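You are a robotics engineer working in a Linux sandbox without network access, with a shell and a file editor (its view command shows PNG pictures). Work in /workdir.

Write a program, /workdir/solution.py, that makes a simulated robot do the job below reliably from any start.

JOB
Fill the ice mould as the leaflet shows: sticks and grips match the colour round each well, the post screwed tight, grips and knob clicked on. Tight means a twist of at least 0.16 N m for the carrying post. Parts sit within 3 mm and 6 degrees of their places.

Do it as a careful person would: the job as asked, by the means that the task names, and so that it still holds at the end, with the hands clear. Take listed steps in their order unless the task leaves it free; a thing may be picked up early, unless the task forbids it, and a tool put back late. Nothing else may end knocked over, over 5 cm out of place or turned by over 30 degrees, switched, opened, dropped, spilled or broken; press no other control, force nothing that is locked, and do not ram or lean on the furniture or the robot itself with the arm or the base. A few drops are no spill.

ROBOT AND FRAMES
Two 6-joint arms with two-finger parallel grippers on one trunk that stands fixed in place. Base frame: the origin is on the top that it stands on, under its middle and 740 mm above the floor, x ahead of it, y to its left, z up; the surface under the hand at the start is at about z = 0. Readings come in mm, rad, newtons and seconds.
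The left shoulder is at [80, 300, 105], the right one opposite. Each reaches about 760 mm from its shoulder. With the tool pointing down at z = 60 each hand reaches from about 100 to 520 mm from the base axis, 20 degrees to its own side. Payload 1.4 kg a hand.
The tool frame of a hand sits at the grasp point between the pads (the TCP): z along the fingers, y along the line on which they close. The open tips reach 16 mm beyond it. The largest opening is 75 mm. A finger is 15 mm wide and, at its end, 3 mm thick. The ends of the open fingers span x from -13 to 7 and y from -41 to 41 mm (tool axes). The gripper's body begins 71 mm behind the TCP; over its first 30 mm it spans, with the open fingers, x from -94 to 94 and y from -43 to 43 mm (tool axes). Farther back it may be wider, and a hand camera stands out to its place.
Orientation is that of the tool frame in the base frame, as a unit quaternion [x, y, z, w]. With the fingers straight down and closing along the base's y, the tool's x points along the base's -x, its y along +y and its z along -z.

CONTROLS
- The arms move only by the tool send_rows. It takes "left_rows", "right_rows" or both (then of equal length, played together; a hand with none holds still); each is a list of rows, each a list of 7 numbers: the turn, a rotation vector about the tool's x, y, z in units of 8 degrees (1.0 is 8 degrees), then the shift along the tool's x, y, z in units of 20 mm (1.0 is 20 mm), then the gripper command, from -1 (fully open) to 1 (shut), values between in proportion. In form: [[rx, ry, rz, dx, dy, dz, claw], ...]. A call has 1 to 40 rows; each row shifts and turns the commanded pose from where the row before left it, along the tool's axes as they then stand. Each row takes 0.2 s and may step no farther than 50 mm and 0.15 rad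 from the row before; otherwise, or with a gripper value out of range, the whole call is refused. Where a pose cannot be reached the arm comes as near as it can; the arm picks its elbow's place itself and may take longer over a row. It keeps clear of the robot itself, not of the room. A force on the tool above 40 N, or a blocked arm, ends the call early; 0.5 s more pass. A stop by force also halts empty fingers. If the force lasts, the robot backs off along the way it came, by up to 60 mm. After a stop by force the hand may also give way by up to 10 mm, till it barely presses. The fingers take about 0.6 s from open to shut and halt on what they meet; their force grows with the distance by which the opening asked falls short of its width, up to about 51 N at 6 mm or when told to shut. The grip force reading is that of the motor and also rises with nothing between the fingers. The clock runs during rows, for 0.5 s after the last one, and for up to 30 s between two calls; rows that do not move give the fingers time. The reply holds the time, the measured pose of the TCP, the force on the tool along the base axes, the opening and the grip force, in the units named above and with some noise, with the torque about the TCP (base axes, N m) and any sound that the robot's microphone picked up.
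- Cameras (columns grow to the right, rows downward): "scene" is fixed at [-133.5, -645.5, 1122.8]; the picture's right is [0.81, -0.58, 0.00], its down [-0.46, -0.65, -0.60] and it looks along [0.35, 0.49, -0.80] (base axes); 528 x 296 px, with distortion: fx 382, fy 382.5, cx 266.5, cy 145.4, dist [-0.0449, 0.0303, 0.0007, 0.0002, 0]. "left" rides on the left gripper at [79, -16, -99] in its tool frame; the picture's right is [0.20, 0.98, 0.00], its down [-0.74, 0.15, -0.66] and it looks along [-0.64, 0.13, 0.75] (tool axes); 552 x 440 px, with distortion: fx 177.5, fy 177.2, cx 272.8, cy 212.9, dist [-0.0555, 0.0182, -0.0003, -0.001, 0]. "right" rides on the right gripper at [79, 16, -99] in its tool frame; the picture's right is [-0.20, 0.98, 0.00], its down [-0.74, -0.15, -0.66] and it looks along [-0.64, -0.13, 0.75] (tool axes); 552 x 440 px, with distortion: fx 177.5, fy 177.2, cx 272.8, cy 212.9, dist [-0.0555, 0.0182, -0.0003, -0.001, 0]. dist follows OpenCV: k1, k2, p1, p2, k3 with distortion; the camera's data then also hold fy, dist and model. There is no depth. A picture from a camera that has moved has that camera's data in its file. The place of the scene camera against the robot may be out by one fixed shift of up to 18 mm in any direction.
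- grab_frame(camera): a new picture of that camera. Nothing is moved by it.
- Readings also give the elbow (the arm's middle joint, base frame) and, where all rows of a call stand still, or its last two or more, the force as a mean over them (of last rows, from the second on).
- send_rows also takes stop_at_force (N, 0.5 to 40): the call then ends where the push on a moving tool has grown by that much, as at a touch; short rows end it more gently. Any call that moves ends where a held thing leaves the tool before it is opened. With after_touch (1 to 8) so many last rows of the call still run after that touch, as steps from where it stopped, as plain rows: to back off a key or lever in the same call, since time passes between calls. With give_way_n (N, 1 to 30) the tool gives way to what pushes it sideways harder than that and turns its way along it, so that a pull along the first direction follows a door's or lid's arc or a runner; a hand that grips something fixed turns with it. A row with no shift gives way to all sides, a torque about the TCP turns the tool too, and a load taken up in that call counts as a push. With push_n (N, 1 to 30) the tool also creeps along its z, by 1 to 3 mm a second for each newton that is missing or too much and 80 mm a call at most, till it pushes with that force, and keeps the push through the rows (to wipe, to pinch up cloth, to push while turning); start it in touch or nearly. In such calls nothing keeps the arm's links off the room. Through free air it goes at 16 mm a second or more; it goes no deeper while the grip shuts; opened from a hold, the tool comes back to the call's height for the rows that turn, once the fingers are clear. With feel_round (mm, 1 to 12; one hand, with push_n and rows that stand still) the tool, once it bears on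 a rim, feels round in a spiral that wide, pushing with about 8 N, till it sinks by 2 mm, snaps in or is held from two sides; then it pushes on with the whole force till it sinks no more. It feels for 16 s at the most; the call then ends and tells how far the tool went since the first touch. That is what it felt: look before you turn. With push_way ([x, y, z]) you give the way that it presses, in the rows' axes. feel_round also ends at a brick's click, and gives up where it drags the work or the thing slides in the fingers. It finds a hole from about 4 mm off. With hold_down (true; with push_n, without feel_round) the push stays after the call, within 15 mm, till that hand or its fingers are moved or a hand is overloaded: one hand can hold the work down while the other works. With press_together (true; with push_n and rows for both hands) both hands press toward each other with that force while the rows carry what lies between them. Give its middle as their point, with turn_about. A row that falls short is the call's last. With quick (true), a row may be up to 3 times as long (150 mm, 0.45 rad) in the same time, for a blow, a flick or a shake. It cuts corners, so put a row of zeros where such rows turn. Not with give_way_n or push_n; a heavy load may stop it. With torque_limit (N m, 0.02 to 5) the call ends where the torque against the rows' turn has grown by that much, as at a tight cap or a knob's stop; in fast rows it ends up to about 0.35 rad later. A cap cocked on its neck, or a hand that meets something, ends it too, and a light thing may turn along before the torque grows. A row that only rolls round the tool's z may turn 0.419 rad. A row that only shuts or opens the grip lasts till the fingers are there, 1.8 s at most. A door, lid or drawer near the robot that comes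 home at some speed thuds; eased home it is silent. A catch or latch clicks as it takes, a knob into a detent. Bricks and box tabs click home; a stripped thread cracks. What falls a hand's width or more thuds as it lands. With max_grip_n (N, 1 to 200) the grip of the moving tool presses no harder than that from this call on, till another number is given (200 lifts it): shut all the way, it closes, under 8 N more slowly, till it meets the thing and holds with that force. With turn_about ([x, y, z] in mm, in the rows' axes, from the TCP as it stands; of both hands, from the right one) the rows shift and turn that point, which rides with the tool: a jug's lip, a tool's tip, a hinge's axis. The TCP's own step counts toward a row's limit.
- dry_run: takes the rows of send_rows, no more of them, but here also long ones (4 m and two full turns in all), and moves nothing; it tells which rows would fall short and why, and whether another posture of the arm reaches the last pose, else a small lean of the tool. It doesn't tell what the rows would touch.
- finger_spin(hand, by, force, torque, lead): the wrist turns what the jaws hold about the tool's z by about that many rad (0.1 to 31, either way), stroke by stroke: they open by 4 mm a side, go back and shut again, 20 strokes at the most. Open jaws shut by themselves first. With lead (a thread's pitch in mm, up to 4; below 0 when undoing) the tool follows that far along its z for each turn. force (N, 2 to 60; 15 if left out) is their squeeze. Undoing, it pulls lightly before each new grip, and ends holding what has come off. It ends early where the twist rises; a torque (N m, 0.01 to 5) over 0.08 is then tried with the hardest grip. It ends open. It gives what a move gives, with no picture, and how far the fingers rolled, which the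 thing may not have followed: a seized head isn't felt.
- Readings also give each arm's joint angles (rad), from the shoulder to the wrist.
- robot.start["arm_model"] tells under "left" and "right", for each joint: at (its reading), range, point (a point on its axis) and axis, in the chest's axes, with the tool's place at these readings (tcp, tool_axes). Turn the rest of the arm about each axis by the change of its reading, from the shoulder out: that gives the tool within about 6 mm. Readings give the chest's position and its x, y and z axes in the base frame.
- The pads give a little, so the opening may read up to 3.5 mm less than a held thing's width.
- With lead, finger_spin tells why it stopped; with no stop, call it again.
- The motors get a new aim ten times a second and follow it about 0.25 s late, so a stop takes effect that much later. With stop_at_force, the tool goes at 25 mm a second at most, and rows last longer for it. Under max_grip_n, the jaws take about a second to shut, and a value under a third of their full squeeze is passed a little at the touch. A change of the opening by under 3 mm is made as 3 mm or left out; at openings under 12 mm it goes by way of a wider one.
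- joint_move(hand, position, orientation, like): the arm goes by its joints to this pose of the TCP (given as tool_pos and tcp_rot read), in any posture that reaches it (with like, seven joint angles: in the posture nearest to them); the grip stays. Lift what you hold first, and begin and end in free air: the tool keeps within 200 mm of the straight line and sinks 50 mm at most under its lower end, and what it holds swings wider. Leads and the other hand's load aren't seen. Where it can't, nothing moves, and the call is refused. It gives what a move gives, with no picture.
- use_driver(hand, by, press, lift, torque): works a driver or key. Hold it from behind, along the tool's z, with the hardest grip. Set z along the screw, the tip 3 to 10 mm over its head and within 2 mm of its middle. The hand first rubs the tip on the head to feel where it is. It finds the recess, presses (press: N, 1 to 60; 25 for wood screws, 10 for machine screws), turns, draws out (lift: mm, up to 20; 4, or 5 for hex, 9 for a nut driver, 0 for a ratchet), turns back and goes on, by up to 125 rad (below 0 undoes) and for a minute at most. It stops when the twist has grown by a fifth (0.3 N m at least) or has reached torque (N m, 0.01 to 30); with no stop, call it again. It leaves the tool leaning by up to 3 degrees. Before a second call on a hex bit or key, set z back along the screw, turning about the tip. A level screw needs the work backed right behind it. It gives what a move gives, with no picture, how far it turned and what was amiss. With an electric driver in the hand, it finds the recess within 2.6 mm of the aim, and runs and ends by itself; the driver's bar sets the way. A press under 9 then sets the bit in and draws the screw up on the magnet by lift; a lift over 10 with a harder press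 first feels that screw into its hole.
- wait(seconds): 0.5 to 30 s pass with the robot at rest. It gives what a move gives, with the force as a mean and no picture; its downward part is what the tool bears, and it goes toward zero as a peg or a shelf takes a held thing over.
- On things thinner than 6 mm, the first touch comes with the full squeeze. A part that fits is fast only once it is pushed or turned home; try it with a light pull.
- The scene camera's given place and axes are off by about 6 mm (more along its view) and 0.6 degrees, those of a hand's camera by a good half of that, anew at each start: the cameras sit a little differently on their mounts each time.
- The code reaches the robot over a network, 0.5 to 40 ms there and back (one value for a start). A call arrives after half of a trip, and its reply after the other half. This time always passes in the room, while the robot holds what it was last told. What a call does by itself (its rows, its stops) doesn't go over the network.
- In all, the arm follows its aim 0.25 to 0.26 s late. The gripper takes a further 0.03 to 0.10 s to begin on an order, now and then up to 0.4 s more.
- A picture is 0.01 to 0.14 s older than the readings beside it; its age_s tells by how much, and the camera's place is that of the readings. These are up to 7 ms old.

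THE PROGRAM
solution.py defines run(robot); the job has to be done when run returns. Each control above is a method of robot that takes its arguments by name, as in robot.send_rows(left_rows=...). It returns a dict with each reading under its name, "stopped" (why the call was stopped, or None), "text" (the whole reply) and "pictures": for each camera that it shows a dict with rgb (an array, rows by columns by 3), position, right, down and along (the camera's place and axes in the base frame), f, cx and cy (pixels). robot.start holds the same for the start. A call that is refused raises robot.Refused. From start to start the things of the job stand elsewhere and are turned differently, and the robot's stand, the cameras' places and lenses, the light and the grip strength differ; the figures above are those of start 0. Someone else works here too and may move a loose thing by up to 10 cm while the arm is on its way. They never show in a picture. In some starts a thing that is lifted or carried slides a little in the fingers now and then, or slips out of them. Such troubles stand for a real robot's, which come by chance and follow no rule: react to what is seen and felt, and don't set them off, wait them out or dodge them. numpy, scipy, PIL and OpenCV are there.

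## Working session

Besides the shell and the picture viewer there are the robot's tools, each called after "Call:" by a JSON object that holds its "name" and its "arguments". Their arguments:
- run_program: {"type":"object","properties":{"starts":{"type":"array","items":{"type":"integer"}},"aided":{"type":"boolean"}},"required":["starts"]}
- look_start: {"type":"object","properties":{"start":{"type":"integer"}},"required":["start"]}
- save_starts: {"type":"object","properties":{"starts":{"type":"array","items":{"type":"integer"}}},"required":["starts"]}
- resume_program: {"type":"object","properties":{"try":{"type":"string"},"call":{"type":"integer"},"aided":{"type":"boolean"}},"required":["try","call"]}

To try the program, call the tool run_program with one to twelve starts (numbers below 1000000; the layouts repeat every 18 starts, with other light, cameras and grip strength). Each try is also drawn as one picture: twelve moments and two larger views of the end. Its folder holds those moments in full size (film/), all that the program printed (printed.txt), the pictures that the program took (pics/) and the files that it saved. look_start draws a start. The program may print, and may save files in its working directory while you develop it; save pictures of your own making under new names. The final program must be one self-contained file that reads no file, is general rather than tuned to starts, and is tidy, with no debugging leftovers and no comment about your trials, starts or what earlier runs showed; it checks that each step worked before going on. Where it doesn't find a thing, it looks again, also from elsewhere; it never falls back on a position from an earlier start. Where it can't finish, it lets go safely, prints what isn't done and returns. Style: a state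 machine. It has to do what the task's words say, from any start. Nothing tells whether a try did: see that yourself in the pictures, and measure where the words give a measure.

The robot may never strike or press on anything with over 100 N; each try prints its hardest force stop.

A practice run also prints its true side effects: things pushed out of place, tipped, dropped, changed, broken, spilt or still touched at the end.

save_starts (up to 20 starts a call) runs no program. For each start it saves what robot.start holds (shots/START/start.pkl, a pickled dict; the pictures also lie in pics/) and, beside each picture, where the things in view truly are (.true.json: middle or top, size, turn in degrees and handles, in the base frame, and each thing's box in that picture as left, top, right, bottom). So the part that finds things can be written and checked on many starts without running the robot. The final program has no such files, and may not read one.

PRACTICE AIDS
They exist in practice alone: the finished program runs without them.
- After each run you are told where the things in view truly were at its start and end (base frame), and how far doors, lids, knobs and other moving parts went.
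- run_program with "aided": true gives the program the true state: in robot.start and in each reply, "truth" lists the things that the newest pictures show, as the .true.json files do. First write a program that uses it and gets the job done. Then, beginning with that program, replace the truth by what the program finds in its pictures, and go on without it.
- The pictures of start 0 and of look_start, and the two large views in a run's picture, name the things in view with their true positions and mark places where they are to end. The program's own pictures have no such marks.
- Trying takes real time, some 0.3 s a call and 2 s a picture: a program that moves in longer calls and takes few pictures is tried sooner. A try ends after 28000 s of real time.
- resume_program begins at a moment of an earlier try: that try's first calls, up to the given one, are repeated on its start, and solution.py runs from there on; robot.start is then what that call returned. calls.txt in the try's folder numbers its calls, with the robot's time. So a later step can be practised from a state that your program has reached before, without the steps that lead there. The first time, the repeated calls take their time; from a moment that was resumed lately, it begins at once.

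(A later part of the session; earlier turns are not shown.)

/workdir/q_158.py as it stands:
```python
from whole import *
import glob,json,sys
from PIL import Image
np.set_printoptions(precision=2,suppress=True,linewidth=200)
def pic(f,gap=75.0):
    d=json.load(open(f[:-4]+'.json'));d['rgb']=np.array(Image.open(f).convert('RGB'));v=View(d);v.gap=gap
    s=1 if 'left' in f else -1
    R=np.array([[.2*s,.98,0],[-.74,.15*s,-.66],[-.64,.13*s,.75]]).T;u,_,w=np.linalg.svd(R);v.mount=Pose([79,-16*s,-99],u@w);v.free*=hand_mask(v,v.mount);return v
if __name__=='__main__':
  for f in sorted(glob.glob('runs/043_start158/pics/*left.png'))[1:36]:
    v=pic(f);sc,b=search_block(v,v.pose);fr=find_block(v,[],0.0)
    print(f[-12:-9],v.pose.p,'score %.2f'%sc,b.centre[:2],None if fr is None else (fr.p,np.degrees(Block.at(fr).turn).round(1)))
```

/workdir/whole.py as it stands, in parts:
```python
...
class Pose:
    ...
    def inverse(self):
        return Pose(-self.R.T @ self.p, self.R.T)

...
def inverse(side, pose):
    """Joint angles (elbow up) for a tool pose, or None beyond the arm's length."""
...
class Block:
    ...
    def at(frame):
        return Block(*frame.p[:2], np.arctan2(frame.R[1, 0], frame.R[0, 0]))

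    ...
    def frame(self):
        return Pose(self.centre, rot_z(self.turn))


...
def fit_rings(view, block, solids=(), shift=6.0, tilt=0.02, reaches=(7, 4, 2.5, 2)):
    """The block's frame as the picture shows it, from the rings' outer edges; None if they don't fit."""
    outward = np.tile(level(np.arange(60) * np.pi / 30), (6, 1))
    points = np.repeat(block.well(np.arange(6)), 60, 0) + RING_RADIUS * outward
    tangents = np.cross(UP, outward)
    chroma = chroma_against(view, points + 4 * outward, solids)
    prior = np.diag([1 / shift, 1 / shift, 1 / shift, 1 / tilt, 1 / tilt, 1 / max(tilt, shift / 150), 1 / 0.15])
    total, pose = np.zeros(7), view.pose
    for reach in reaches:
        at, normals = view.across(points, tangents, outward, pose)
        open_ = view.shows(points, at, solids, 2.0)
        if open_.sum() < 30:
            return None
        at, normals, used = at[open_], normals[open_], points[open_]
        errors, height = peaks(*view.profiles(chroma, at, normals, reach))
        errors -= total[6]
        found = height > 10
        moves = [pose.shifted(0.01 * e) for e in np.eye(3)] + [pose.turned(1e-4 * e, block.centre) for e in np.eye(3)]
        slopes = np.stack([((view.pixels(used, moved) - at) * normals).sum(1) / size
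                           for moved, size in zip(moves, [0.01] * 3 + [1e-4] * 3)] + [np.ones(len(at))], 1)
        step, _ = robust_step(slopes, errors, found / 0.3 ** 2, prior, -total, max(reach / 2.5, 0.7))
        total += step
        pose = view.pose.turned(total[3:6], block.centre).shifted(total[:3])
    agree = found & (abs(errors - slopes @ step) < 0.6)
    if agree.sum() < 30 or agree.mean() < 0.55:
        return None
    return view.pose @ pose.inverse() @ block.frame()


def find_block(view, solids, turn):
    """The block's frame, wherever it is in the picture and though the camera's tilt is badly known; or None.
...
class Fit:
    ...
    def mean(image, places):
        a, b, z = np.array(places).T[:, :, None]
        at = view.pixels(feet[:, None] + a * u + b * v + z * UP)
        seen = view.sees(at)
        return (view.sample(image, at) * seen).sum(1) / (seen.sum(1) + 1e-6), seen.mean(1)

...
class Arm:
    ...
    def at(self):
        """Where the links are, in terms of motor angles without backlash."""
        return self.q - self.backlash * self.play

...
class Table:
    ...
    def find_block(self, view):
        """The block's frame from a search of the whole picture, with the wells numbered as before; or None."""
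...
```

```bash
cd /workdir && export OMP_NUM_THREADS=1 && cat > q_158c.py <<'E'
from q_158 import *
import whole,inspect
src=inspect.getsource(whole.fit_rings).replace("    if agree.sum() < 30","    LAST.update(agree=agree.mean(),found=found.mean(),rms=np.std((errors-slopes@step)[agree]),swell=total[6],n=len(agree),at=at,normals=normals,res=errors-slopes@step,ok=agree,f=found,total=total)\n    if agree.sum() < 30")
LAST={};whole.LAST=LAST;exec(src,whole.__dict__)
if __name__=='__main__':
  for f in sorted(glob.glob(sys.argv[1]+'/pics/*left.png'))[2:int(sys.argv[2])]:
    v=pic(f);fr=whole.find_block(v,[],0.0)
    a=dict(LAST)
    if fr is None: print(f[-12:-9],None);continue
    p=v.pose;v.pose=Block.at(fr).frame()@fr.inverse()@p;fr2=whole.fit_rings(v,Block.at(fr),[],10,.04,(10,7,4,2.5,2));v.pose=p
    print(f[-12:-9],'agree %.2f found %.2f rms %.2f swell %.2f n %d'%tuple(a[k] for k in('agree','found','rms','swell','n')),'tilt',(fr.R[:2,2]*1000).round(),'| refit agree %.2f rms %.2f swell %.2f'%tuple(LAST[k] for k in('agree','rms','swell')),LAST['total'][:6]*[1,1,1,1e3,1e3,1e3])
E
python3 q_158c.py runs/043_start158 18; echo; python3 q_158c.py runs/041_start140 9
```

```text
010 agree 1.00 found 1.00 rms 0.19 swell 0.14 n 360 tilt [ 33. -38.] | refit agree 1.00 rms 0.19 swell 0.14 [ 0.01 -0.02 -0.02 -0.04  0.05  0.04]
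013 agree 1.00 found 1.00 rms 0.17 swell -0.02 n 360 tilt [ 18. -47.] | refit agree 1.00 rms 0.17 swell -0.02 [-0.01  0.01  0.01  0.05 -0.08  0.1 ]
017 agree 1.00 found 1.00 rms 0.19 swell -0.05 n 356 tilt [ 24. -54.] | refit agree 1.00 rms 0.19 swell -0.05 [-0.01  0.01  0.01  0.19 -0.1   0.24]
020 agree 1.00 found 1.00 rms 0.17 swell -0.04 n 360 tilt [ 54. -77.] | refit agree 1.00 rms 0.17 swell -0.04 [ 0.   -0.02 -0.02 -0.04 -0.11 -0.01]
024 agree 1.00 found 1.00 rms 0.18 swell -0.02 n 360 tilt [ -2. -13.] | refit agree 1.00 rms 0.18 swell -0.02 [ 0.01 -0.01 -0.   -0.08 -0.03 -0.17]
027 agree 1.00 found 1.00 rms 0.16 swell -0.06 n 296 tilt [ 11. -54.] | refit agree 1.00 rms 0.18 swell -0.07 [ 0.02 -0.01 -0.04  0.17 -0.39  0.2 ]
031 agree 1.00 found 1.00 rms 0.18 swell 0.00 n 360 tilt [ 25. -58.] | refit agree 1.00 rms 0.19 swell -0.01 [-0.01  0.01  0.02  0.29 -0.    0.16]
034 agree 1.00 found 1.00 rms 0.19 swell 0.01 n 360 tilt [ 23. -70.] | refit agree 1.00 rms 0.20 swell 0.02 [ 0.01  0.   -0.01 -0.12 -0.01 -0.2 ]
038 agree 1.00 found 1.00 rms 0.15 swell -0.01 n 298 tilt [ 39. -71.] | refit agree 1.00 rms 0.16 swell -0.01 [ 0.    0.   -0.01  0.04 -0.24 -0.03]
041 agree 1.00 found 1.00 rms 0.18 swell 0.03 n 336 tilt [ 29. -43.] | refit agree 1.00 rms 0.18 swell 0.03 [ 0.01 -0.01 -0.    0.09  0.07 -0.1 ]
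045 agree 1.00 found 1.00 rms 0.17 swell -0.01 n 360 tilt [ 36. -70.] | refit agree 1.00 rms 0.18 swell -0.01 [ 0.04 -0.02 -0.04  0.1  -0.38 -0.14]
048 agree 1.00 found 1.00 rms 0.21 swell -0.00 n 360 tilt [ 21. -66.] | refit agree 1.00 rms 0.21 swell -0.01 [ 0.03  0.   -0.02 -0.1  -0.02  0.01]
052 agree 1.00 found 1.00 rms 0.18 swell -0.04 n 337 tilt [ 23. -52.] | refit agree 1.00 rms 0.18 swell -0.04 [ 0.01 -0.01 -0.02 -0.03 -0.12  0.  ]
055 agree 0.99 found 1.00 rms 0.19 swell 0.03 n 360 tilt [ 13. -47.] | refit agree 0.99 rms 0.19 swell 0.03 [-0.02  0.02  0.03  0.07  0.1   0.07]
059 agree 1.00 found 1.00 rms 0.16 swell -0.00 n 360 tilt [ 20. -35.] | refit agree 1.00 rms 0.16 swell 0.00 [-0.    0.01  0.02  0.03  0.11 -0.03]
062 agree 1.00 found 1.00 rms 0.16 swell -0.05 n 345 tilt [ 28. -55.] | refit agree 1.00 rms 0.16 swell -0.05 [-0.   -0.   -0.01 -0.1  -0.04  0.07]

010 agree 1.00 found 1.00 rms 0.14 swell 0.11 n 360 tilt [ 19. -59.] | refit agree 1.00 rms 0.14 swell 0.11 [-0.    0.    0.    0.01 -0.01  0.01]
014 agree 1.00 found 1.00 rms 0.12 swell 0.10 n 351 tilt [ 31. -52.] | refit agree 1.00 rms 0.12 swell 0.10 [ 0.01 -0.01 -0.01 -0.   -0.03  0.03]
017 agree 1.00 found 1.00 rms 0.13 swell 0.06 n 345 tilt [ 14. -66.] | refit agree 1.00 rms 0.13 swell 0.06 [-0.01  0.01  0.01  0.2   0.16  0.04]
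021 agree 1.00 found 1.00 rms 0.15 swell 0.10 n 360 tilt [ 25. -72.] | refit agree 1.00 rms 0.15 swell 0.10 [ 0.01 -0.01 -0.    0.1  -0.05  0.01]
024 agree 1.00 found 1.00 rms 0.14 swell 0.09 n 331 tilt [ 43. -68.] | refit agree 1.00 rms 0.14 swell 0.09 [ 0.   -0.    0.   -0.03  0.01 -0.01]
028 agree 1.00 found 1.00 rms 0.11 swell 0.11 n 360 tilt [ 15. -29.] | refit agree 1.00 rms 0.11 swell 0.11 [ 0.    0.01  0.01 -0.07 -0.   -0.  ]
031 agree 1.00 found 1.00 rms 0.14 swell 0.09 n 360 tilt [ 23. -29.] | refit agree 1.00 rms 0.14 swell 0.10 [-0.    0.    0.   -0.11  0.05 -0.08]
```

```bash
cd /workdir && md5sum solution.py sol_final_b.py && ls runs | tail -30 && wc -l src/*.py && cat mk.sh && cat show.py && cat q_041.py
```

```text
c4d5e4296717f266b864b75e43d38f3d  solution.py
c4d5e4296717f266b864b75e43d38f3d  sol_final_b.py
041_start141
041_start142
041_start143
041_start144
041_start145
041_start146
042_start137
042_start146
042_start84
042_start85
042_start86
042_start87
042_start88
042_start89
042_start90
042_start91
042_start93
042_start94
043_start147
043_start148
043_start149
043_start150
043_start151
043_start152
043_start153
043_start154
043_start155
043_start156
043_start157
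043_start158
   152 src/a_geom.py
   179 src/b_vision.py
   366 src/c_parts.py
    70 src/d_hand.py
   272 src/e_arm.py
   204 src/f_plan.py
   247 src/g_table.py
   546 src/t_task.py
   129 src/z_dev.py
  2165 total
#!/bin/bash
# mk.sh final | dev ['python appended, e.g. _CFG["stop"]=...']
cd /workdir
cat src/[a-s]_*.py > lib.py
case "$1" in
 final) cat lib.py src/t_task.py > solution.py;;
 dev) cat lib.py src/t_task.py src/z_dev.py > solution.py; echo "$2" >> solution.py;;
 *) cat lib.py "$@" src/z_dev.py > solution.py;;
esac
cat lib.py src/t_task.py src/z_dev.py > whole.py
python3 -m py_compile solution.py
import sys,numpy as np,cv2
from PIL import Image
def show(files,out,cols=3,sc=1.0,flip=True):
    ims=[]
    for f in files:
        im=np.array(Image.open(f).convert('RGB')) if isinstance(f,str) else f
        if flip and im.shape[0]>300: im=im[::-1,::-1]
        im=cv2.resize(np.ascontiguousarray(im),None,fx=sc,fy=sc,interpolation=cv2.INTER_CUBIC)
        if isinstance(f,str): cv2.putText(im,f.split('/')[-1][:-4],(5,20),0,0.6,(255,0,0),2)
        ims.append(im)
    H=max(i.shape[0] for i in ims);W=max(i.shape[1] for i in ims)
    M=np.zeros((H*((len(ims)+cols-1)//cols),W*cols,3),np.uint8)
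    for k,im in enumerate(ims): M[k//cols*H:k//cols*H+im.shape[0],k%cols*W:k%cols*W+im.shape[1]]=im
    Image.fromarray(M).save(out)
if __name__=='__main__': show(sys.argv[3:],'view/a.png',int(sys.argv[1]),float(sys.argv[2]))
def crop(f,x0,y0,w,h,sc):
    im=(np.array(Image.open(f).convert('RGB')) if isinstance(f,str) else f)[::-1,::-1][y0:y0+h,x0:x0+w]
    return cv2.resize(np.ascontiguousarray(im),None,fx=sc,fy=sc,interpolation=cv2.INTER_CUBIC)
import numpy as np
D={
135:((305,-55,-90),[(360,-88),(304,-119),(249,-87),(360,-24),(305,9),(249,-22)],[(305,-120),(360,-86),(249,-87),(306,9),(249,-24),(361,-24)]),
136:((301,11,-97),[(353,-28),(293,-53),(360,35),(242,-14),(309,74),(250,49)],[(293,-54),(353,-29),(243,-14),(310,74),(251,48),(360,35)]),
137:((313,-59,-84),[(320,-123),(371,-85),(364,-21),(261,-97),(254,-34),(306,4)],[(319,-125),(373,-87),(363,-22),(305,5),(255,-35),(261,-97)]),
138:((293,8,-86),[(297,-55),(350,-20),(345,44),(288,72),(240,-27),(235,36)],[(299,-56),(351,-21),(241,-28),(287,72),(235,36),(345,44)]),
139:((371,-37,-94),[(366,-101),(428,-9),(424,-73),(313,-66),(374,26),(317,-2)],[(367,-101),(313,-66),(374,27),(318,-3),(428,-9)]),
140:((369,-148,-91),[(425,-117),(312,-179),(423,-181),(370,-84),(314,-116),(367,-212)],[(368,-212),(313,-116),(312,-179),(369,-84),(423,-181),(426,-118)]),
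141:((313,45,-83),[(363,83),(371,20),(320,-18),(253,69),(261,6),(304,108)],[(321,-18),(372,21),(263,4),(304,107),(253,68),(363,82)]),
142:((384,1,-102),[(371,-62),(432,-42),(445,21),(336,43),(397,63),(323,-19)],[(371,-63),(323,-19),(397,63),(338,43),(445,21)]),
143:((344,3,-82),[(395,42),(403,-21),(353,-60),(285,27),(294,-36),(335,67)],[(354,-61),(404,-21),(294,-37),(336,67),(286,27),(396,42)]),
144:((353,-12,-84),[(411,-38),(360,-76),(405,26),(302,-50),(346,52),(294,14)],[(359,-76),(411,-38),(302,-50),(347,51),(295,13),(406,27)]),
145:((288,-51,-96),[(346,-24),(339,-88),(229,-77),(294,13),(281,-114),(235,-13)],[(281,-114),(230,-78),(295,13),(235,-14),(346,-24)]),
146:((255,-143,-86),[(202,-179),(198,-116),(260,-207),(308,-107),(250,-80),(313,-171)],[(251,-80),(314,-171),(307,-109),(260,-209),(197,-119),(202,-181)]),
}
def fit(b,U):
    U=np.array(U,float);c=U.mean(0);a=np.arctan2(*(U-c).T[::-1]);t0=np.radians(b[2]+120)
    k=np.round((a-t0)/(np.pi/3));t=np.clip((a-k*np.pi/3).mean(),t0-.0087,t0+.0087);c=np.clip(c,np.array(b[:2])-.5,np.array(b[:2])+.5)
    A=t+np.arange(6)*np.pi/3;return c+64*np.c_[np.cos(A),np.sin(A)]
for s,(b,U,S) in D.items():
    W=fit(b,U);f=lambda P:np.array([np.linalg.norm(W-p,axis=1).min() for p in P]).round(1)
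    print(s,'tubes',f(U),'sticks',f(S))
```

```bash
cd /workdir && cat src/t_task.py
```

```text
# ---------------------------------------------------------------- the job

SIGHTINGS = 8             # pictures of the block that calibrate an arm
CLUTCH_GRIP = 12          # N: slips on the post before its thread can come to harm
TIGHT_TWIST = 0.25        # N m beyond the joints' friction; 0.16 are asked for
CLICK_FORCES = (20, 26, 32)
NUDGES = [np.zeros(3), np.zeros(3), *(1.5 * level(np.arange(4) * np.pi / 2))]
AIM_BEYOND = {"grip": 1.1}   # a held grip looks this much farther from the camera than it is
LIKED_LEANS = (0.38, 0.24, 0.52)   # another one after each trouble
TOP_GRASP = 57.0          # height of the pads on a stick that stands in its tube
MOST_TROUBLES = 25


class State(Enum):
    START = auto()
    CHOOSE = auto()
    CALIBRATE = auto()
    LINK = auto()
    LOCATE = auto()
    SURVEY = auto()
    FIND_FALLEN = auto()
    PICK = auto()
    CARRY = auto()
    ALIGN = auto()
    LOWER = auto()
    CLICK = auto()
    RELEASE = auto()
    CHECK = auto()
    CENTRE = auto()
    SET_DOWN = auto()
    STAND = auto()
    SCREW = auto()
    RECOVER = auto()
    FINISH = auto()


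class Job:
    """The state machine: each state is a method that gives the next state."""

    def __init__(self, robot):
        self.robot, self.table, self.random = robot, Table(), np.random.default_rng(0)
        self.arms = {side: Arm(robot, side) for side in SIDE}
        self.arm, self.blocks, self.linked, self.tight = self.arms["left"], {}, False, False
        self.move, self.heading, self.frame, self.spot, self.attempts, self.regrip = NO_MOVE, 0.0, None, None, 0, False
        self.block_lost, self.lost_at, self.searches, self.views = False, None, 0, []
        self.troubles, self.patience, self.resets, self.unchecked, self.unclicked = 0, 0, 0, None, []

    def run(self, state=State.START):
        while state:
            try:
                state = getattr(self, state.name.lower())()
            except (Trouble, self.robot.Refused) as trouble:
                print("%s: %s" % (state.name, trouble))
                self.troubles += 1
                state = State.RECOVER if self.troubles < MOST_TROUBLES else State.FINISH

    # ---- helpers

    def travel(self, goal):
        """Moves the working arm round all obstacles to a pose or to joint positions."""
        arm = self.arm
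        arm.resync()
        goal = arm.line(goal, goal)[-1] if isinstance(goal, Pose) else goal
        arm.follow(arm.paced(route(arm, goal, self.table.obstacles(arm), self.random)))

    def use(self, side):
        """Parks the working arm if the other one is to work."""
        if side != self.arm.side:
            self.travel(PARKED[self.arm.side])
            self.arm = self.arms[side]
        return self.arm

    def look_round(self, foci, spread, earlier):
        self.travel(viewpoint(self.arm, foci, spread, earlier, self.table.obstacles(self.arm), self.random))
        return self.arm.look()

    def sight_load(self, view, settle=False):
        arm = self.arm
        self.regrip |= not fills(arm.load, arm.gap)
        arm.load = fit_load(view, arm.pose(), arm.load, self.table.solids(), settle, knocked=self.attempts > 0)

    def sight(self, load_too=True):
        """Finds the block, and the held part, in a new picture."""
        arm, table = self.arm, self.table
        view, solids = arm.look(), table.solids()
        if arm.load:
            if load_too:
                self.sight_load(view)
            solids.append(arm.load.moved(arm.pose()))
        self.frame = fit_rings(view, table.block, solids, 3.0, 0.008)
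        if self.frame is None:
            self.block_lost = True
            raise Trouble("the block isn't where it was")
        table.block = Block.at(self.frame)
        return view

    def fit_seated(self, site, spread):
        """Fits the part on a site to the newest picture."""
        part = self.table.seated(site).moved(self.frame)
        others = [other for other in self.table.solids() if norm((other.foot - part.foot)[:2]) > 5]
        return Fit(self.arm.view, part, spread, others, HIDDEN.get(site.kind, -1))

    def clasp(self, part):
        """Shuts the fingers on a part, and tells whether they have got it."""
        arm = self.arm
        arm.jaws(0)
        load = part.moved(arm.pose().inverse())
        if fills(load, arm.gap):
            load.foot[1] -= (load.foot + held_at(load) * load.axis)[1]   # the jaws centre it
            arm.load, arm.sounds = load, ""
        return arm.load is not None

    def aim(self, height):
        """The tool pose that holds the load at this height over its site."""
        foot = self.frame(in_block(self.move.site, height) + NUDGES[self.attempts % len(NUDGES)])
        return upright(self.arm.load, foot + AIM_BEYOND.get(self.move.site.kind, 0.0) * level(self.heading), self.heading)

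    def load_offset(self):
        """Where the load's foot is against its site, at the height of the block's top."""
        return self.frame.inverse()(self.arm.pose()(self.arm.load.foot)) - in_block(self.move.site, 0)

    def try_again(self, why):
        """Lifts the load for another attempt; after several it is put down and taken anew."""
        load, self.attempts = self.arm.load, self.attempts + 1
        if not self.arm.rise(HANDLING[load.kind].entry + 14 - self.load_offset()[2]):
            return State.RELEASE
        if self.attempts % len(NUDGES) == 0:
            self.regrip = True
            raise Trouble("the %s %s" % (load, why))
        return State.ALIGN

    def lose_load(self):
        """Notes where to look for a load that has left the fingers: on its site, if it was right over that."""
        table, site = self.table, self.move.site
        if not (site and self.frame and norm(self.load_offset()[:2]) < 15):
            self.lost_at = self.arm.pose().p
        elif site.kind in CLICKING:
            table.loose.append(table.seated(site).moved(self.frame).shifted(5 * UP))
        else:
            table.filled.append(site)
            self.unchecked = site
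        self.arm.load = None

    def swing(self, load, foot, heading, free=True):
        """Turns the hand about the upright through a point, to a heading."""
        headings = np.linspace(self.heading, heading, int(abs(heading - self.heading) / 0.13) + 2)[1:]
        path = [self.arm.joints(upright(load, foot, heading)) for heading in headings]
        if min(map(joint_room, path)) < 0:
            raise Trouble("the %s arm can't turn so far" % self.arm.side)
        self.arm.follow(path, free)
        self.heading = heading

    # ---- states

    def start(self):
        for side, arm in self.arms.items():
            arm.move(Pose(arm.pose().p + 40 * UP, attitude(0.0, 0.25)), Pose([340, 310 * SIDE[side], 200], attitude(0.0, 0.43)),
                     *([PARKED[side]] if arm is not self.arm else []), free=False)
        return State.CHOOSE

    def choose(self):
        table = self.table
        if self.block_lost:
            return State.LOCATE
        if self.unchecked:
            return State.CHECK
        if self.arm.load:
            return State.SET_DOWN if self.regrip or self.troubles > self.patience else State.CARRY
        for side in SIDE:
            if side not in self.blocks:
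                self.use(side)
                return State.CALIBRATE
            if len(self.blocks) == 2 and not self.linked:
                return State.LINK
            if any(TRAY_SIDE[kind] == side for kind, _ in table.missing()) and (self.linked or self.searches < 2):
                return State.SURVEY
        if POST in table.filled and not self.tight:
            return State.SCREW
        if not table.next_sites():
            return State.FINISH
        self.move = next_move(table, self.arms, LIKED_LEANS[self.troubles % len(LIKED_LEANS)])
        self.attempts, self.resets, self.regrip, self.patience = 0, 0, False, self.troubles + 3
        self.use(self.move.side)
        return State.PICK

    def calibrate(self):
        """Looks at the block from many poses, which shows how the arm and its camera truly stand."""
        arm, table, s = self.arm, self.table, SIDE[self.arm.side]
        self.travel(Pose([290, 150 * s - 50, 190], attitude(-0.8 * s, 0.35)))
        views, sightings, tour = [arm.first_view], [], []
        for _ in range(3 * SIGHTINGS):
            view = arm.look()
            views.append(view)
            frame = fit_rings(view, table.block, [], 10, 0.04, (10, 7, 4, 2.5, 2)) if sightings else None
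            if frame is None:
                frame, sightings, tour = table.find_block(view), [], []
            if frame is None:
                self.travel(viewpoint(arm, [[330, -30, 0]], 150, views[1:], table.obstacles(arm), self.random))
                continue
            table.votes += ring_colours(view, frame, [])
            sightings.append((view, frame.inverse() @ view.pose))
            fingers = fit_fingers(views, arm.given_mount)
            table.block, misfit = arm.calibrate(sightings, fingers)
            while misfit > 1.5 and len(sightings) > 2:   # the block has been moved since the first of them
                del sightings[0]
                table.block, misfit = arm.calibrate(sightings, fingers)
            if len(sightings) == SIGHTINGS:
                self.blocks[arm.side] = table.block
                return State.CHOOSE
            tour = tour or calibration_poses(arm, table.block, [view.q for view, _ in sightings], SIGHTINGS - len(sightings),
                                             table.obstacles(arm), self.random)
            self.travel(tour.pop(0))
        raise Trouble("the block can't be found")

    def link(self):
        """Shifts the right arm's frame onto the left one's, so that both see the block in one place."""
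        left, right = self.blocks["left"], self.blocks["right"]
        if norm(left.centre - right.centre) > 30:
            self.use("left")
            self.locate()
            left = self.table.block
        self.arms["right"].base = left.frame() @ right.frame().inverse() @ self.arms["right"].base
        self.table.block, self.linked = left, True
        return State.CHOOSE

    def locate(self):
        """Finds the block after it has been moved."""
        table, views = self.table, []
        for count in range(5):
            views.append(self.look_round([table.block.centre], 70 + 20 * count, views))
            frame = table.find_block(views[-1])
            if frame is not None:
                table.block, self.block_lost = Block.at(frame), False
                return State.CHOOSE
        raise Trouble("the block can't be found")

    def survey(self):
        """Looks for the missing parts: where one was lost, else on their tray's side and then on the other side."""
        table, views = self.table, []
        side = min(TRAY_SIDE[kind] for kind, _ in table.missing())
        kinds = [kind for kind in TRAY_SIDE if TRAY_SIDE[kind] == side]
        lost = self.lost_at is not None
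        if lost:
            side, foci, spread = self.arm.side, [self.lost_at], 80
        else:
            side = OTHER[side] if self.linked and self.searches % 3 == 2 else side
            foci, spread = [table.block.centre + [-10, 260 * SIDE[side], 0]], 120
        over_tray = not lost and side == TRAY_SIDE[kinds[0]]
        self.lost_at, self.searches = None, self.searches + 1
        self.use(side)
        for count in range(5):
            views.append(self.look_round(foci, spread, views))
            table.review(views[-1], table.loose)
            if count:
                table.search(views, kinds)
                if not any(kind in kinds for kind, _ in table.missing()):
                    self.searches = 0
                    return State.CHOOSE
                found = [part.foot for part in table.loose if part.kind in kinds]
                foci, spread = (found, 60) if found and count < 3 and over_tray else (foci, 1.3 * spread)
        self.views = views
        return State.FIND_FALLEN

    def find_fallen(self):
        """Searches the survey's pictures for a missing part that lies on its side, and makes sure of it from close by."""
        table, views = self.table, []
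        agreed, part = table.search_fallen(self.views)
        if agreed > 0.45:
            for _ in range(3):
                views.append(self.look_round([part.middle()], 25, views))
            agreed, part = table.search_fallen(views)
        if agreed < 0.52:
            raise Trouble("not found: " + ", ".join(str(Part(kind, colour, UP)) for kind, colour in table.missing()))
        table.loose.append(part)
        self.searches = 0
        return State.CHOOSE

    def pick(self):
        arm, table, part, grasp = self.arm, self.table, self.move.part, self.move.grasp
        arm.opening = HANDLING[part.kind].opening
        self.travel(grasp.shifted(HOVER * UP))
        view = arm.look()
        fit = table.seek(view, part)
        gone = table.review(view, [other for other in table.loose if 0 < norm(other.foot - part.foot) < 150])
        if fit.agreed < 0.45:
            table.loose.remove(part)
            gone.append(part)
        if gone:
            self.lost_at = gone[-1].foot
            raise Trouble("the %s isn't where it was" % gone[-1])
        if norm(fit.part.foot - part.foot) > 9:
            part.foot = fit.part.foot
            raise Trouble("the %s stands a little aside" % part)
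        for _ in range(3):
            grasp, part.foot = grasp.shifted(fit.part.foot - part.foot), fit.part.foot
            arm.move(grasp.shifted(18 * UP), grasp)
            if abs(grasp.inverse()(arm.pose()(PAD))[1]) > 4.5:
                raise Trouble("the fingers don't get round the %s" % part)
            close = table.refit(arm.look(), part, 2.0, (5, 3, 2))
            fit = close if close.agreed > 0.45 else fit
            if norm((arm.pose()(PAD) - grasp(PAD) - (fit.part.foot - part.foot)) * [0.8, 0.8, 1]) < 3.2:
                break
        table.take(part)
        if not self.clasp(fit.part):
            self.lost_at = part.foot
            raise Trouble("the fingers missed the %s" % part)
        self.spot = part.foot
        if not (arm.rise(HOVER) and fills(arm.load, arm.gap)):
            raise Trouble("the %s doesn't come up with the hand" % part)
        self.sight_load(arm.look(), settle=True)
        return State.CARRY

    def carry(self):
        arm, table, site = self.arm, self.table, self.move.site
        self.heading = site and placing_stance(table, arm, arm.load, site, None)[1]
        if self.heading is None:
            return State.SET_DOWN
        self.travel(upright(arm.load, table.block.frame()(in_block(site, HANDLING[site.kind].entry + 20)), self.heading))
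        return State.ALIGN

    def align(self):
        """Brings the load's foot just over its site, by eye."""
        arm = self.arm
        for count in range(7):
            before = arm.load
            self.sight()
            if norm(arm.load.foot - before.foot) > 4:
                raise Trouble("the %s has slid in the fingers" % arm.load)
            goal = self.aim(HANDLING[arm.load.kind].entry + 6)
            if count and norm((arm.pose()(arm.load.foot) - goal(arm.load.foot))[:2]) < 1.2 + 0.09 * count ** 2:
                return State.LOWER
            arm.arrive(goal, arm.load.foot)
        raise Trouble("the %s can't be brought over its place" % arm.load)

    def lower(self):
        """Lowers the load gently past the rim that it has to clear, and on; where it catches it is rocked."""
        arm, kind = self.arm, self.arm.load.kind
        for step, (height, limit) in enumerate(HANDLING[kind].steps):
            pose = self.aim(height)
            arm.move(pose, speed=5 + 4 * step, finish=4, free=False)
            for way in (np.pi / 2, 0.0, None):
                if step == 0:
                    self.sight(load_too=kind not in HIDDEN)
                offset = self.load_offset()
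                if offset[2] < limit and norm(offset[:2]) < 7:
                    break
                if way is None or norm(offset[:2]) > 7:
                    return self.try_again("doesn't go into place")
                arm.rock(pose, pose(arm.load.foot) + (offset[2] - height) * UP, self.heading + way)
        return State.CLICK if kind in CLICKING else State.RELEASE

    def click(self):
        """Pushes the load home, harder and harder till it is heard to snap."""
        arm, q, pushed = self.arm, self.arm.at(), 0
        with suppress(Trouble):   # a hard push may count as a blocked arm
            for force in CLICK_FORCES:
                arm.press(q, np.linspace(pushed, force, int((force - pushed) / 6) + 2)[1:])
                pushed = force
                if arm.heard_click() or norm(arm.force) > 31:
                    break
        arm.press(q, [pushed / 2, 0])
        if not arm.heard_click():
            if self.attempts < 4:
                return self.try_again("doesn't click")
            self.unclicked.append(self.move.site)
        return State.RELEASE

    def release(self):
        arm, opening = self.arm, HANDLING[self.move.site.kind].opening
        arm.load, self.unchecked = None, self.move.site
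        self.table.filled.append(self.move.site)
        arm.jaws(opening)
        if arm.gap < opening - 5:   # the fingers are caught in what is underneath and would take it along
            arm.jaws(0)
            arm.rise(12)
            arm.jaws(opening)
        arm.rise(HOVER + 5)
        return State.CHECK

    def check(self):
        """Makes sure by eye that the last part is in its place, from elsewhere if it doesn't show."""
        table, site, views, scores = self.table, self.unchecked, [], []
        while True:
            views.append(self.sight())
            fit = self.fit_seated(site, standing(1.5, 3.0))
            scores += [fit.agreed] if fit.shown > 0.3 else []
            if max(scores, default=0) > 0.55 or len(views) == 3:
                break
            self.travel(viewpoint(self.arm, [fit.part.foot], 50, views, table.obstacles(self.arm), self.random))
        self.unchecked = None
        if scores and np.mean(scores) < 0.42:
            table.filled.remove(site)
            self.lost_at = fit.part.foot
            raise Trouble("the %s isn't in its place" % fit.part)
        return State.CENTRE if site.kind == "stick" else State.CHOOSE

    def centre(self):
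        """A stick has play in its tube: one that stands too far to one side is taken by its top and set in again."""
        arm, table, site, axis = self.arm, self.table, self.move.site, self.move.grasp.R[2]
        fit = self.fit_seated(site, standing(2.0, 0.05))
        stick = fit.part.moved(self.frame.inverse())
        if fit.agreed < 0.55 or norm(stick.foot - table.seated(site).foot) < 1.5 + 0.3 * self.resets:
            return State.CHOOSE
        load = Part(stick.kind, stick.colour, PAD - TOP_GRASP * axis, axis)
        _, self.heading = best_stance(arm, load, fit.part.foot, HOVER + 20, table.obstacles(arm, site=site))
        if self.heading is None:
            return State.CHOOSE
        arm.opening, self.unchecked, self.attempts, self.resets = HANDLING["stick"].opening, site, 0, self.resets + 1
        self.travel(upright(load, fit.part.foot + HOVER * UP, self.heading))
        self.sight()
        grasp = upright(load, self.frame(stick.foot), self.heading)
        arm.move(grasp.shifted(18 * UP))
        for _ in range(4):
            arm.arrive(grasp, PAD)
            if norm(arm.pose()(PAD) - grasp(PAD)) < 2.8:
                break
        else:
            raise Trouble("the fingers don't get round the %s" % stick)
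        if not self.clasp(stick.moved(self.frame)):
            raise Trouble("the fingers missed the %s" % stick)
        table.filled.remove(site)
        self.unchecked = None
        return State.ALIGN if arm.rise(HOVER + 20) else State.RELEASE

    def set_down(self):
        """Brings the load over a free spot, to be taken again from there."""
        arm, table, load, laid = self.arm, self.table, self.arm.load, self.move.laid
        if laid:
            self.travel(toppled(load, laid).shifted(30 * UP))
            self.spot = laid.foot
            arm.move(toppled(load, laid).shifted(10 * UP), speed=12)
            return State.STAND
        spots = [self.move.spot] if self.move.site is None else table.free_spots() or [self.spot]
        (_, heading), self.spot = max(((placing_stance(table, arm, load, None, spot), spot) for spot in spots),
                                      key=lambda choice: choice[0][0])
        if heading is None:
            raise Trouble("there is no place to put the %s down" % load)
        self.travel(upright(load, self.spot + 30 * UP, heading))
        self.sight_load(arm.look())
        arm.move(upright(arm.load, self.spot + 10 * UP, heading), speed=12)
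        return State.STAND

    def stand(self):
        """Lowers the load till it is felt to stand, and lets go of it."""
        arm, load, start = self.arm, self.arm.load, self.arm.pose()
        with suppress(Trouble):   # a load that is barely held may leave the fingers as it lands
            for depth in np.arange(5, (start(load.foot) - self.spot)[2] + 20, 5):
                arm.move(start.shifted(-depth * UP), speed=6, finish=5, free=False)
                if arm.pose().p[2] - start.p[2] + depth > 3.5:
                    break
        part = load.moved(arm.pose())
        self.table.loose.append(Part(part.kind, part.colour, [*part.foot[:2], self.spot[2]], part.axis if part.lies() else UP))
        arm.load = None
        arm.jaws(HANDLING[load.kind].opening)
        arm.rise(HOVER + 5)
        return State.CHOOSE

    def screw(self):
        """Runs the post down stroke by stroke with a grip that slips when it is home, then tightens it."""
        table, opening = self.table, HANDLING["post"].opening
        post = Part("post", None, table.block.centre + 2 * UP)
        sweeps = {side: widest_sweep(arm, post, table.obstacles(arm, site=POST)) for side, arm in self.arms.items()}
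        side = max(sweeps, key=lambda side: sweeps[side][0] * (1.15 if side == self.arm.side else 1))
        sweep, load, headings = sweeps[side]
        if not sweep:
            raise Trouble("no arm can turn the post")
        arm, middle = self.use(side), np.mean(headings)
        arm.opening, self.heading = opening, middle
        self.travel(upright(load, post.foot + (HOVER + 5) * UP, middle))
        self.sight()
        foot = self.frame(2 * UP)
        arm.move(upright(load, foot + 30 * UP, middle), upright(load, foot, middle))
        self.swing(load, foot, middle - 0.2)
        friction, turned = arm.torque[2], 0.0
        while not self.tight:
            if turned > 50:
                raise Trouble("the post doesn't get tight")
            arm.resync()
            self.swing(load, foot, headings[0])
            arm.jaws(0, CLUTCH_GRIP)
            if abs(arm.gap - post.width(HANDLING["post"].grasp)) > 6:
                self.unchecked = POST
                raise Trouble("the fingers missed the post")
            self.swing(load, foot - 4 * UP, headings[-1], free=False)
            turned, home = turned + sweep, arm.torque[2] - friction > 0.1
            arm.jaws(opening)
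            if home or turned > 32:
                self.tight = self.tighten(load, foot, middle)
        self.swing(load, foot, middle)
        arm.rise(HOVER + 5)
        return State.CHOOSE

    def tighten(self, load, foot, middle):
        """Turns the post on in small steps with the full grip; tells whether the twist has come up."""
        arm = self.arm
        self.swing(load, foot, middle + 0.35)
        self.swing(load, foot, middle + 0.2)
        friction, twist = arm.torque[2], 0.0
        arm.jaws(0)
        while twist < TIGHT_TWIST and self.heading > middle - 0.25:
            self.swing(load, foot - 5 * UP, self.heading - 0.03, free=False)
            twist = arm.torque[2] - friction
        arm.jaws(HANDLING["post"].opening)
        return twist >= TIGHT_TWIST

    def recover(self):
        """Gets the hand free and up after any trouble."""
        arm = self.arm
        arm.mishaps.append(arm.pose())
        if arm.load and not arm.holds():
            self.lose_load()
        if not arm.load:
            if arm.opening == 0 and arm.gap > 2:
                arm.jaws(min(arm.gap + 8, FULL_GAP))
            arm.rise(45)
            arm.jaws(max(arm.opening, 40))
            return State.CHOOSE
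        over_spot = norm((arm.pose()(arm.load.foot) - self.spot)[:2]) < 8
        if over_spot and not fills(arm.load, arm.gap):   # it has slipped on the way up, and is too weakly held to be carried
            return State.STAND
        if not (arm.rise(20) and arm.rise(25)):
            return State.STAND if over_spot or self.move.site is None else State.RELEASE
        self.sight_load(arm.look())
        return State.CHOOSE

    def finish(self):
        """Lets go of everything, takes the hands away, and tells what isn't done."""
        for step in (self.let_go, lambda: self.travel(PARKED[self.arm.side])):
            try:
                step()
            except (Trouble, self.robot.Refused) as trouble:
                print("FINISH: %s" % trouble)
        undone = ["the %s isn't on" % self.table.seated(site) for site in SITES if site not in self.table.filled]
        undone += ["the %s wasn't heard to click" % self.table.seated(site) for site in self.unclicked]
        undone += [] if self.tight else ["the post isn't tight"]
        print("Not done: " + "; ".join(undone) if undone else "The mould is filled.")

    def let_go(self):
        if self.recover() is State.CHOOSE and self.arm.load:
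            self.set_down()
        if self.arm.load:
            self.stand()


def run(robot):
    Job(robot).run()
```

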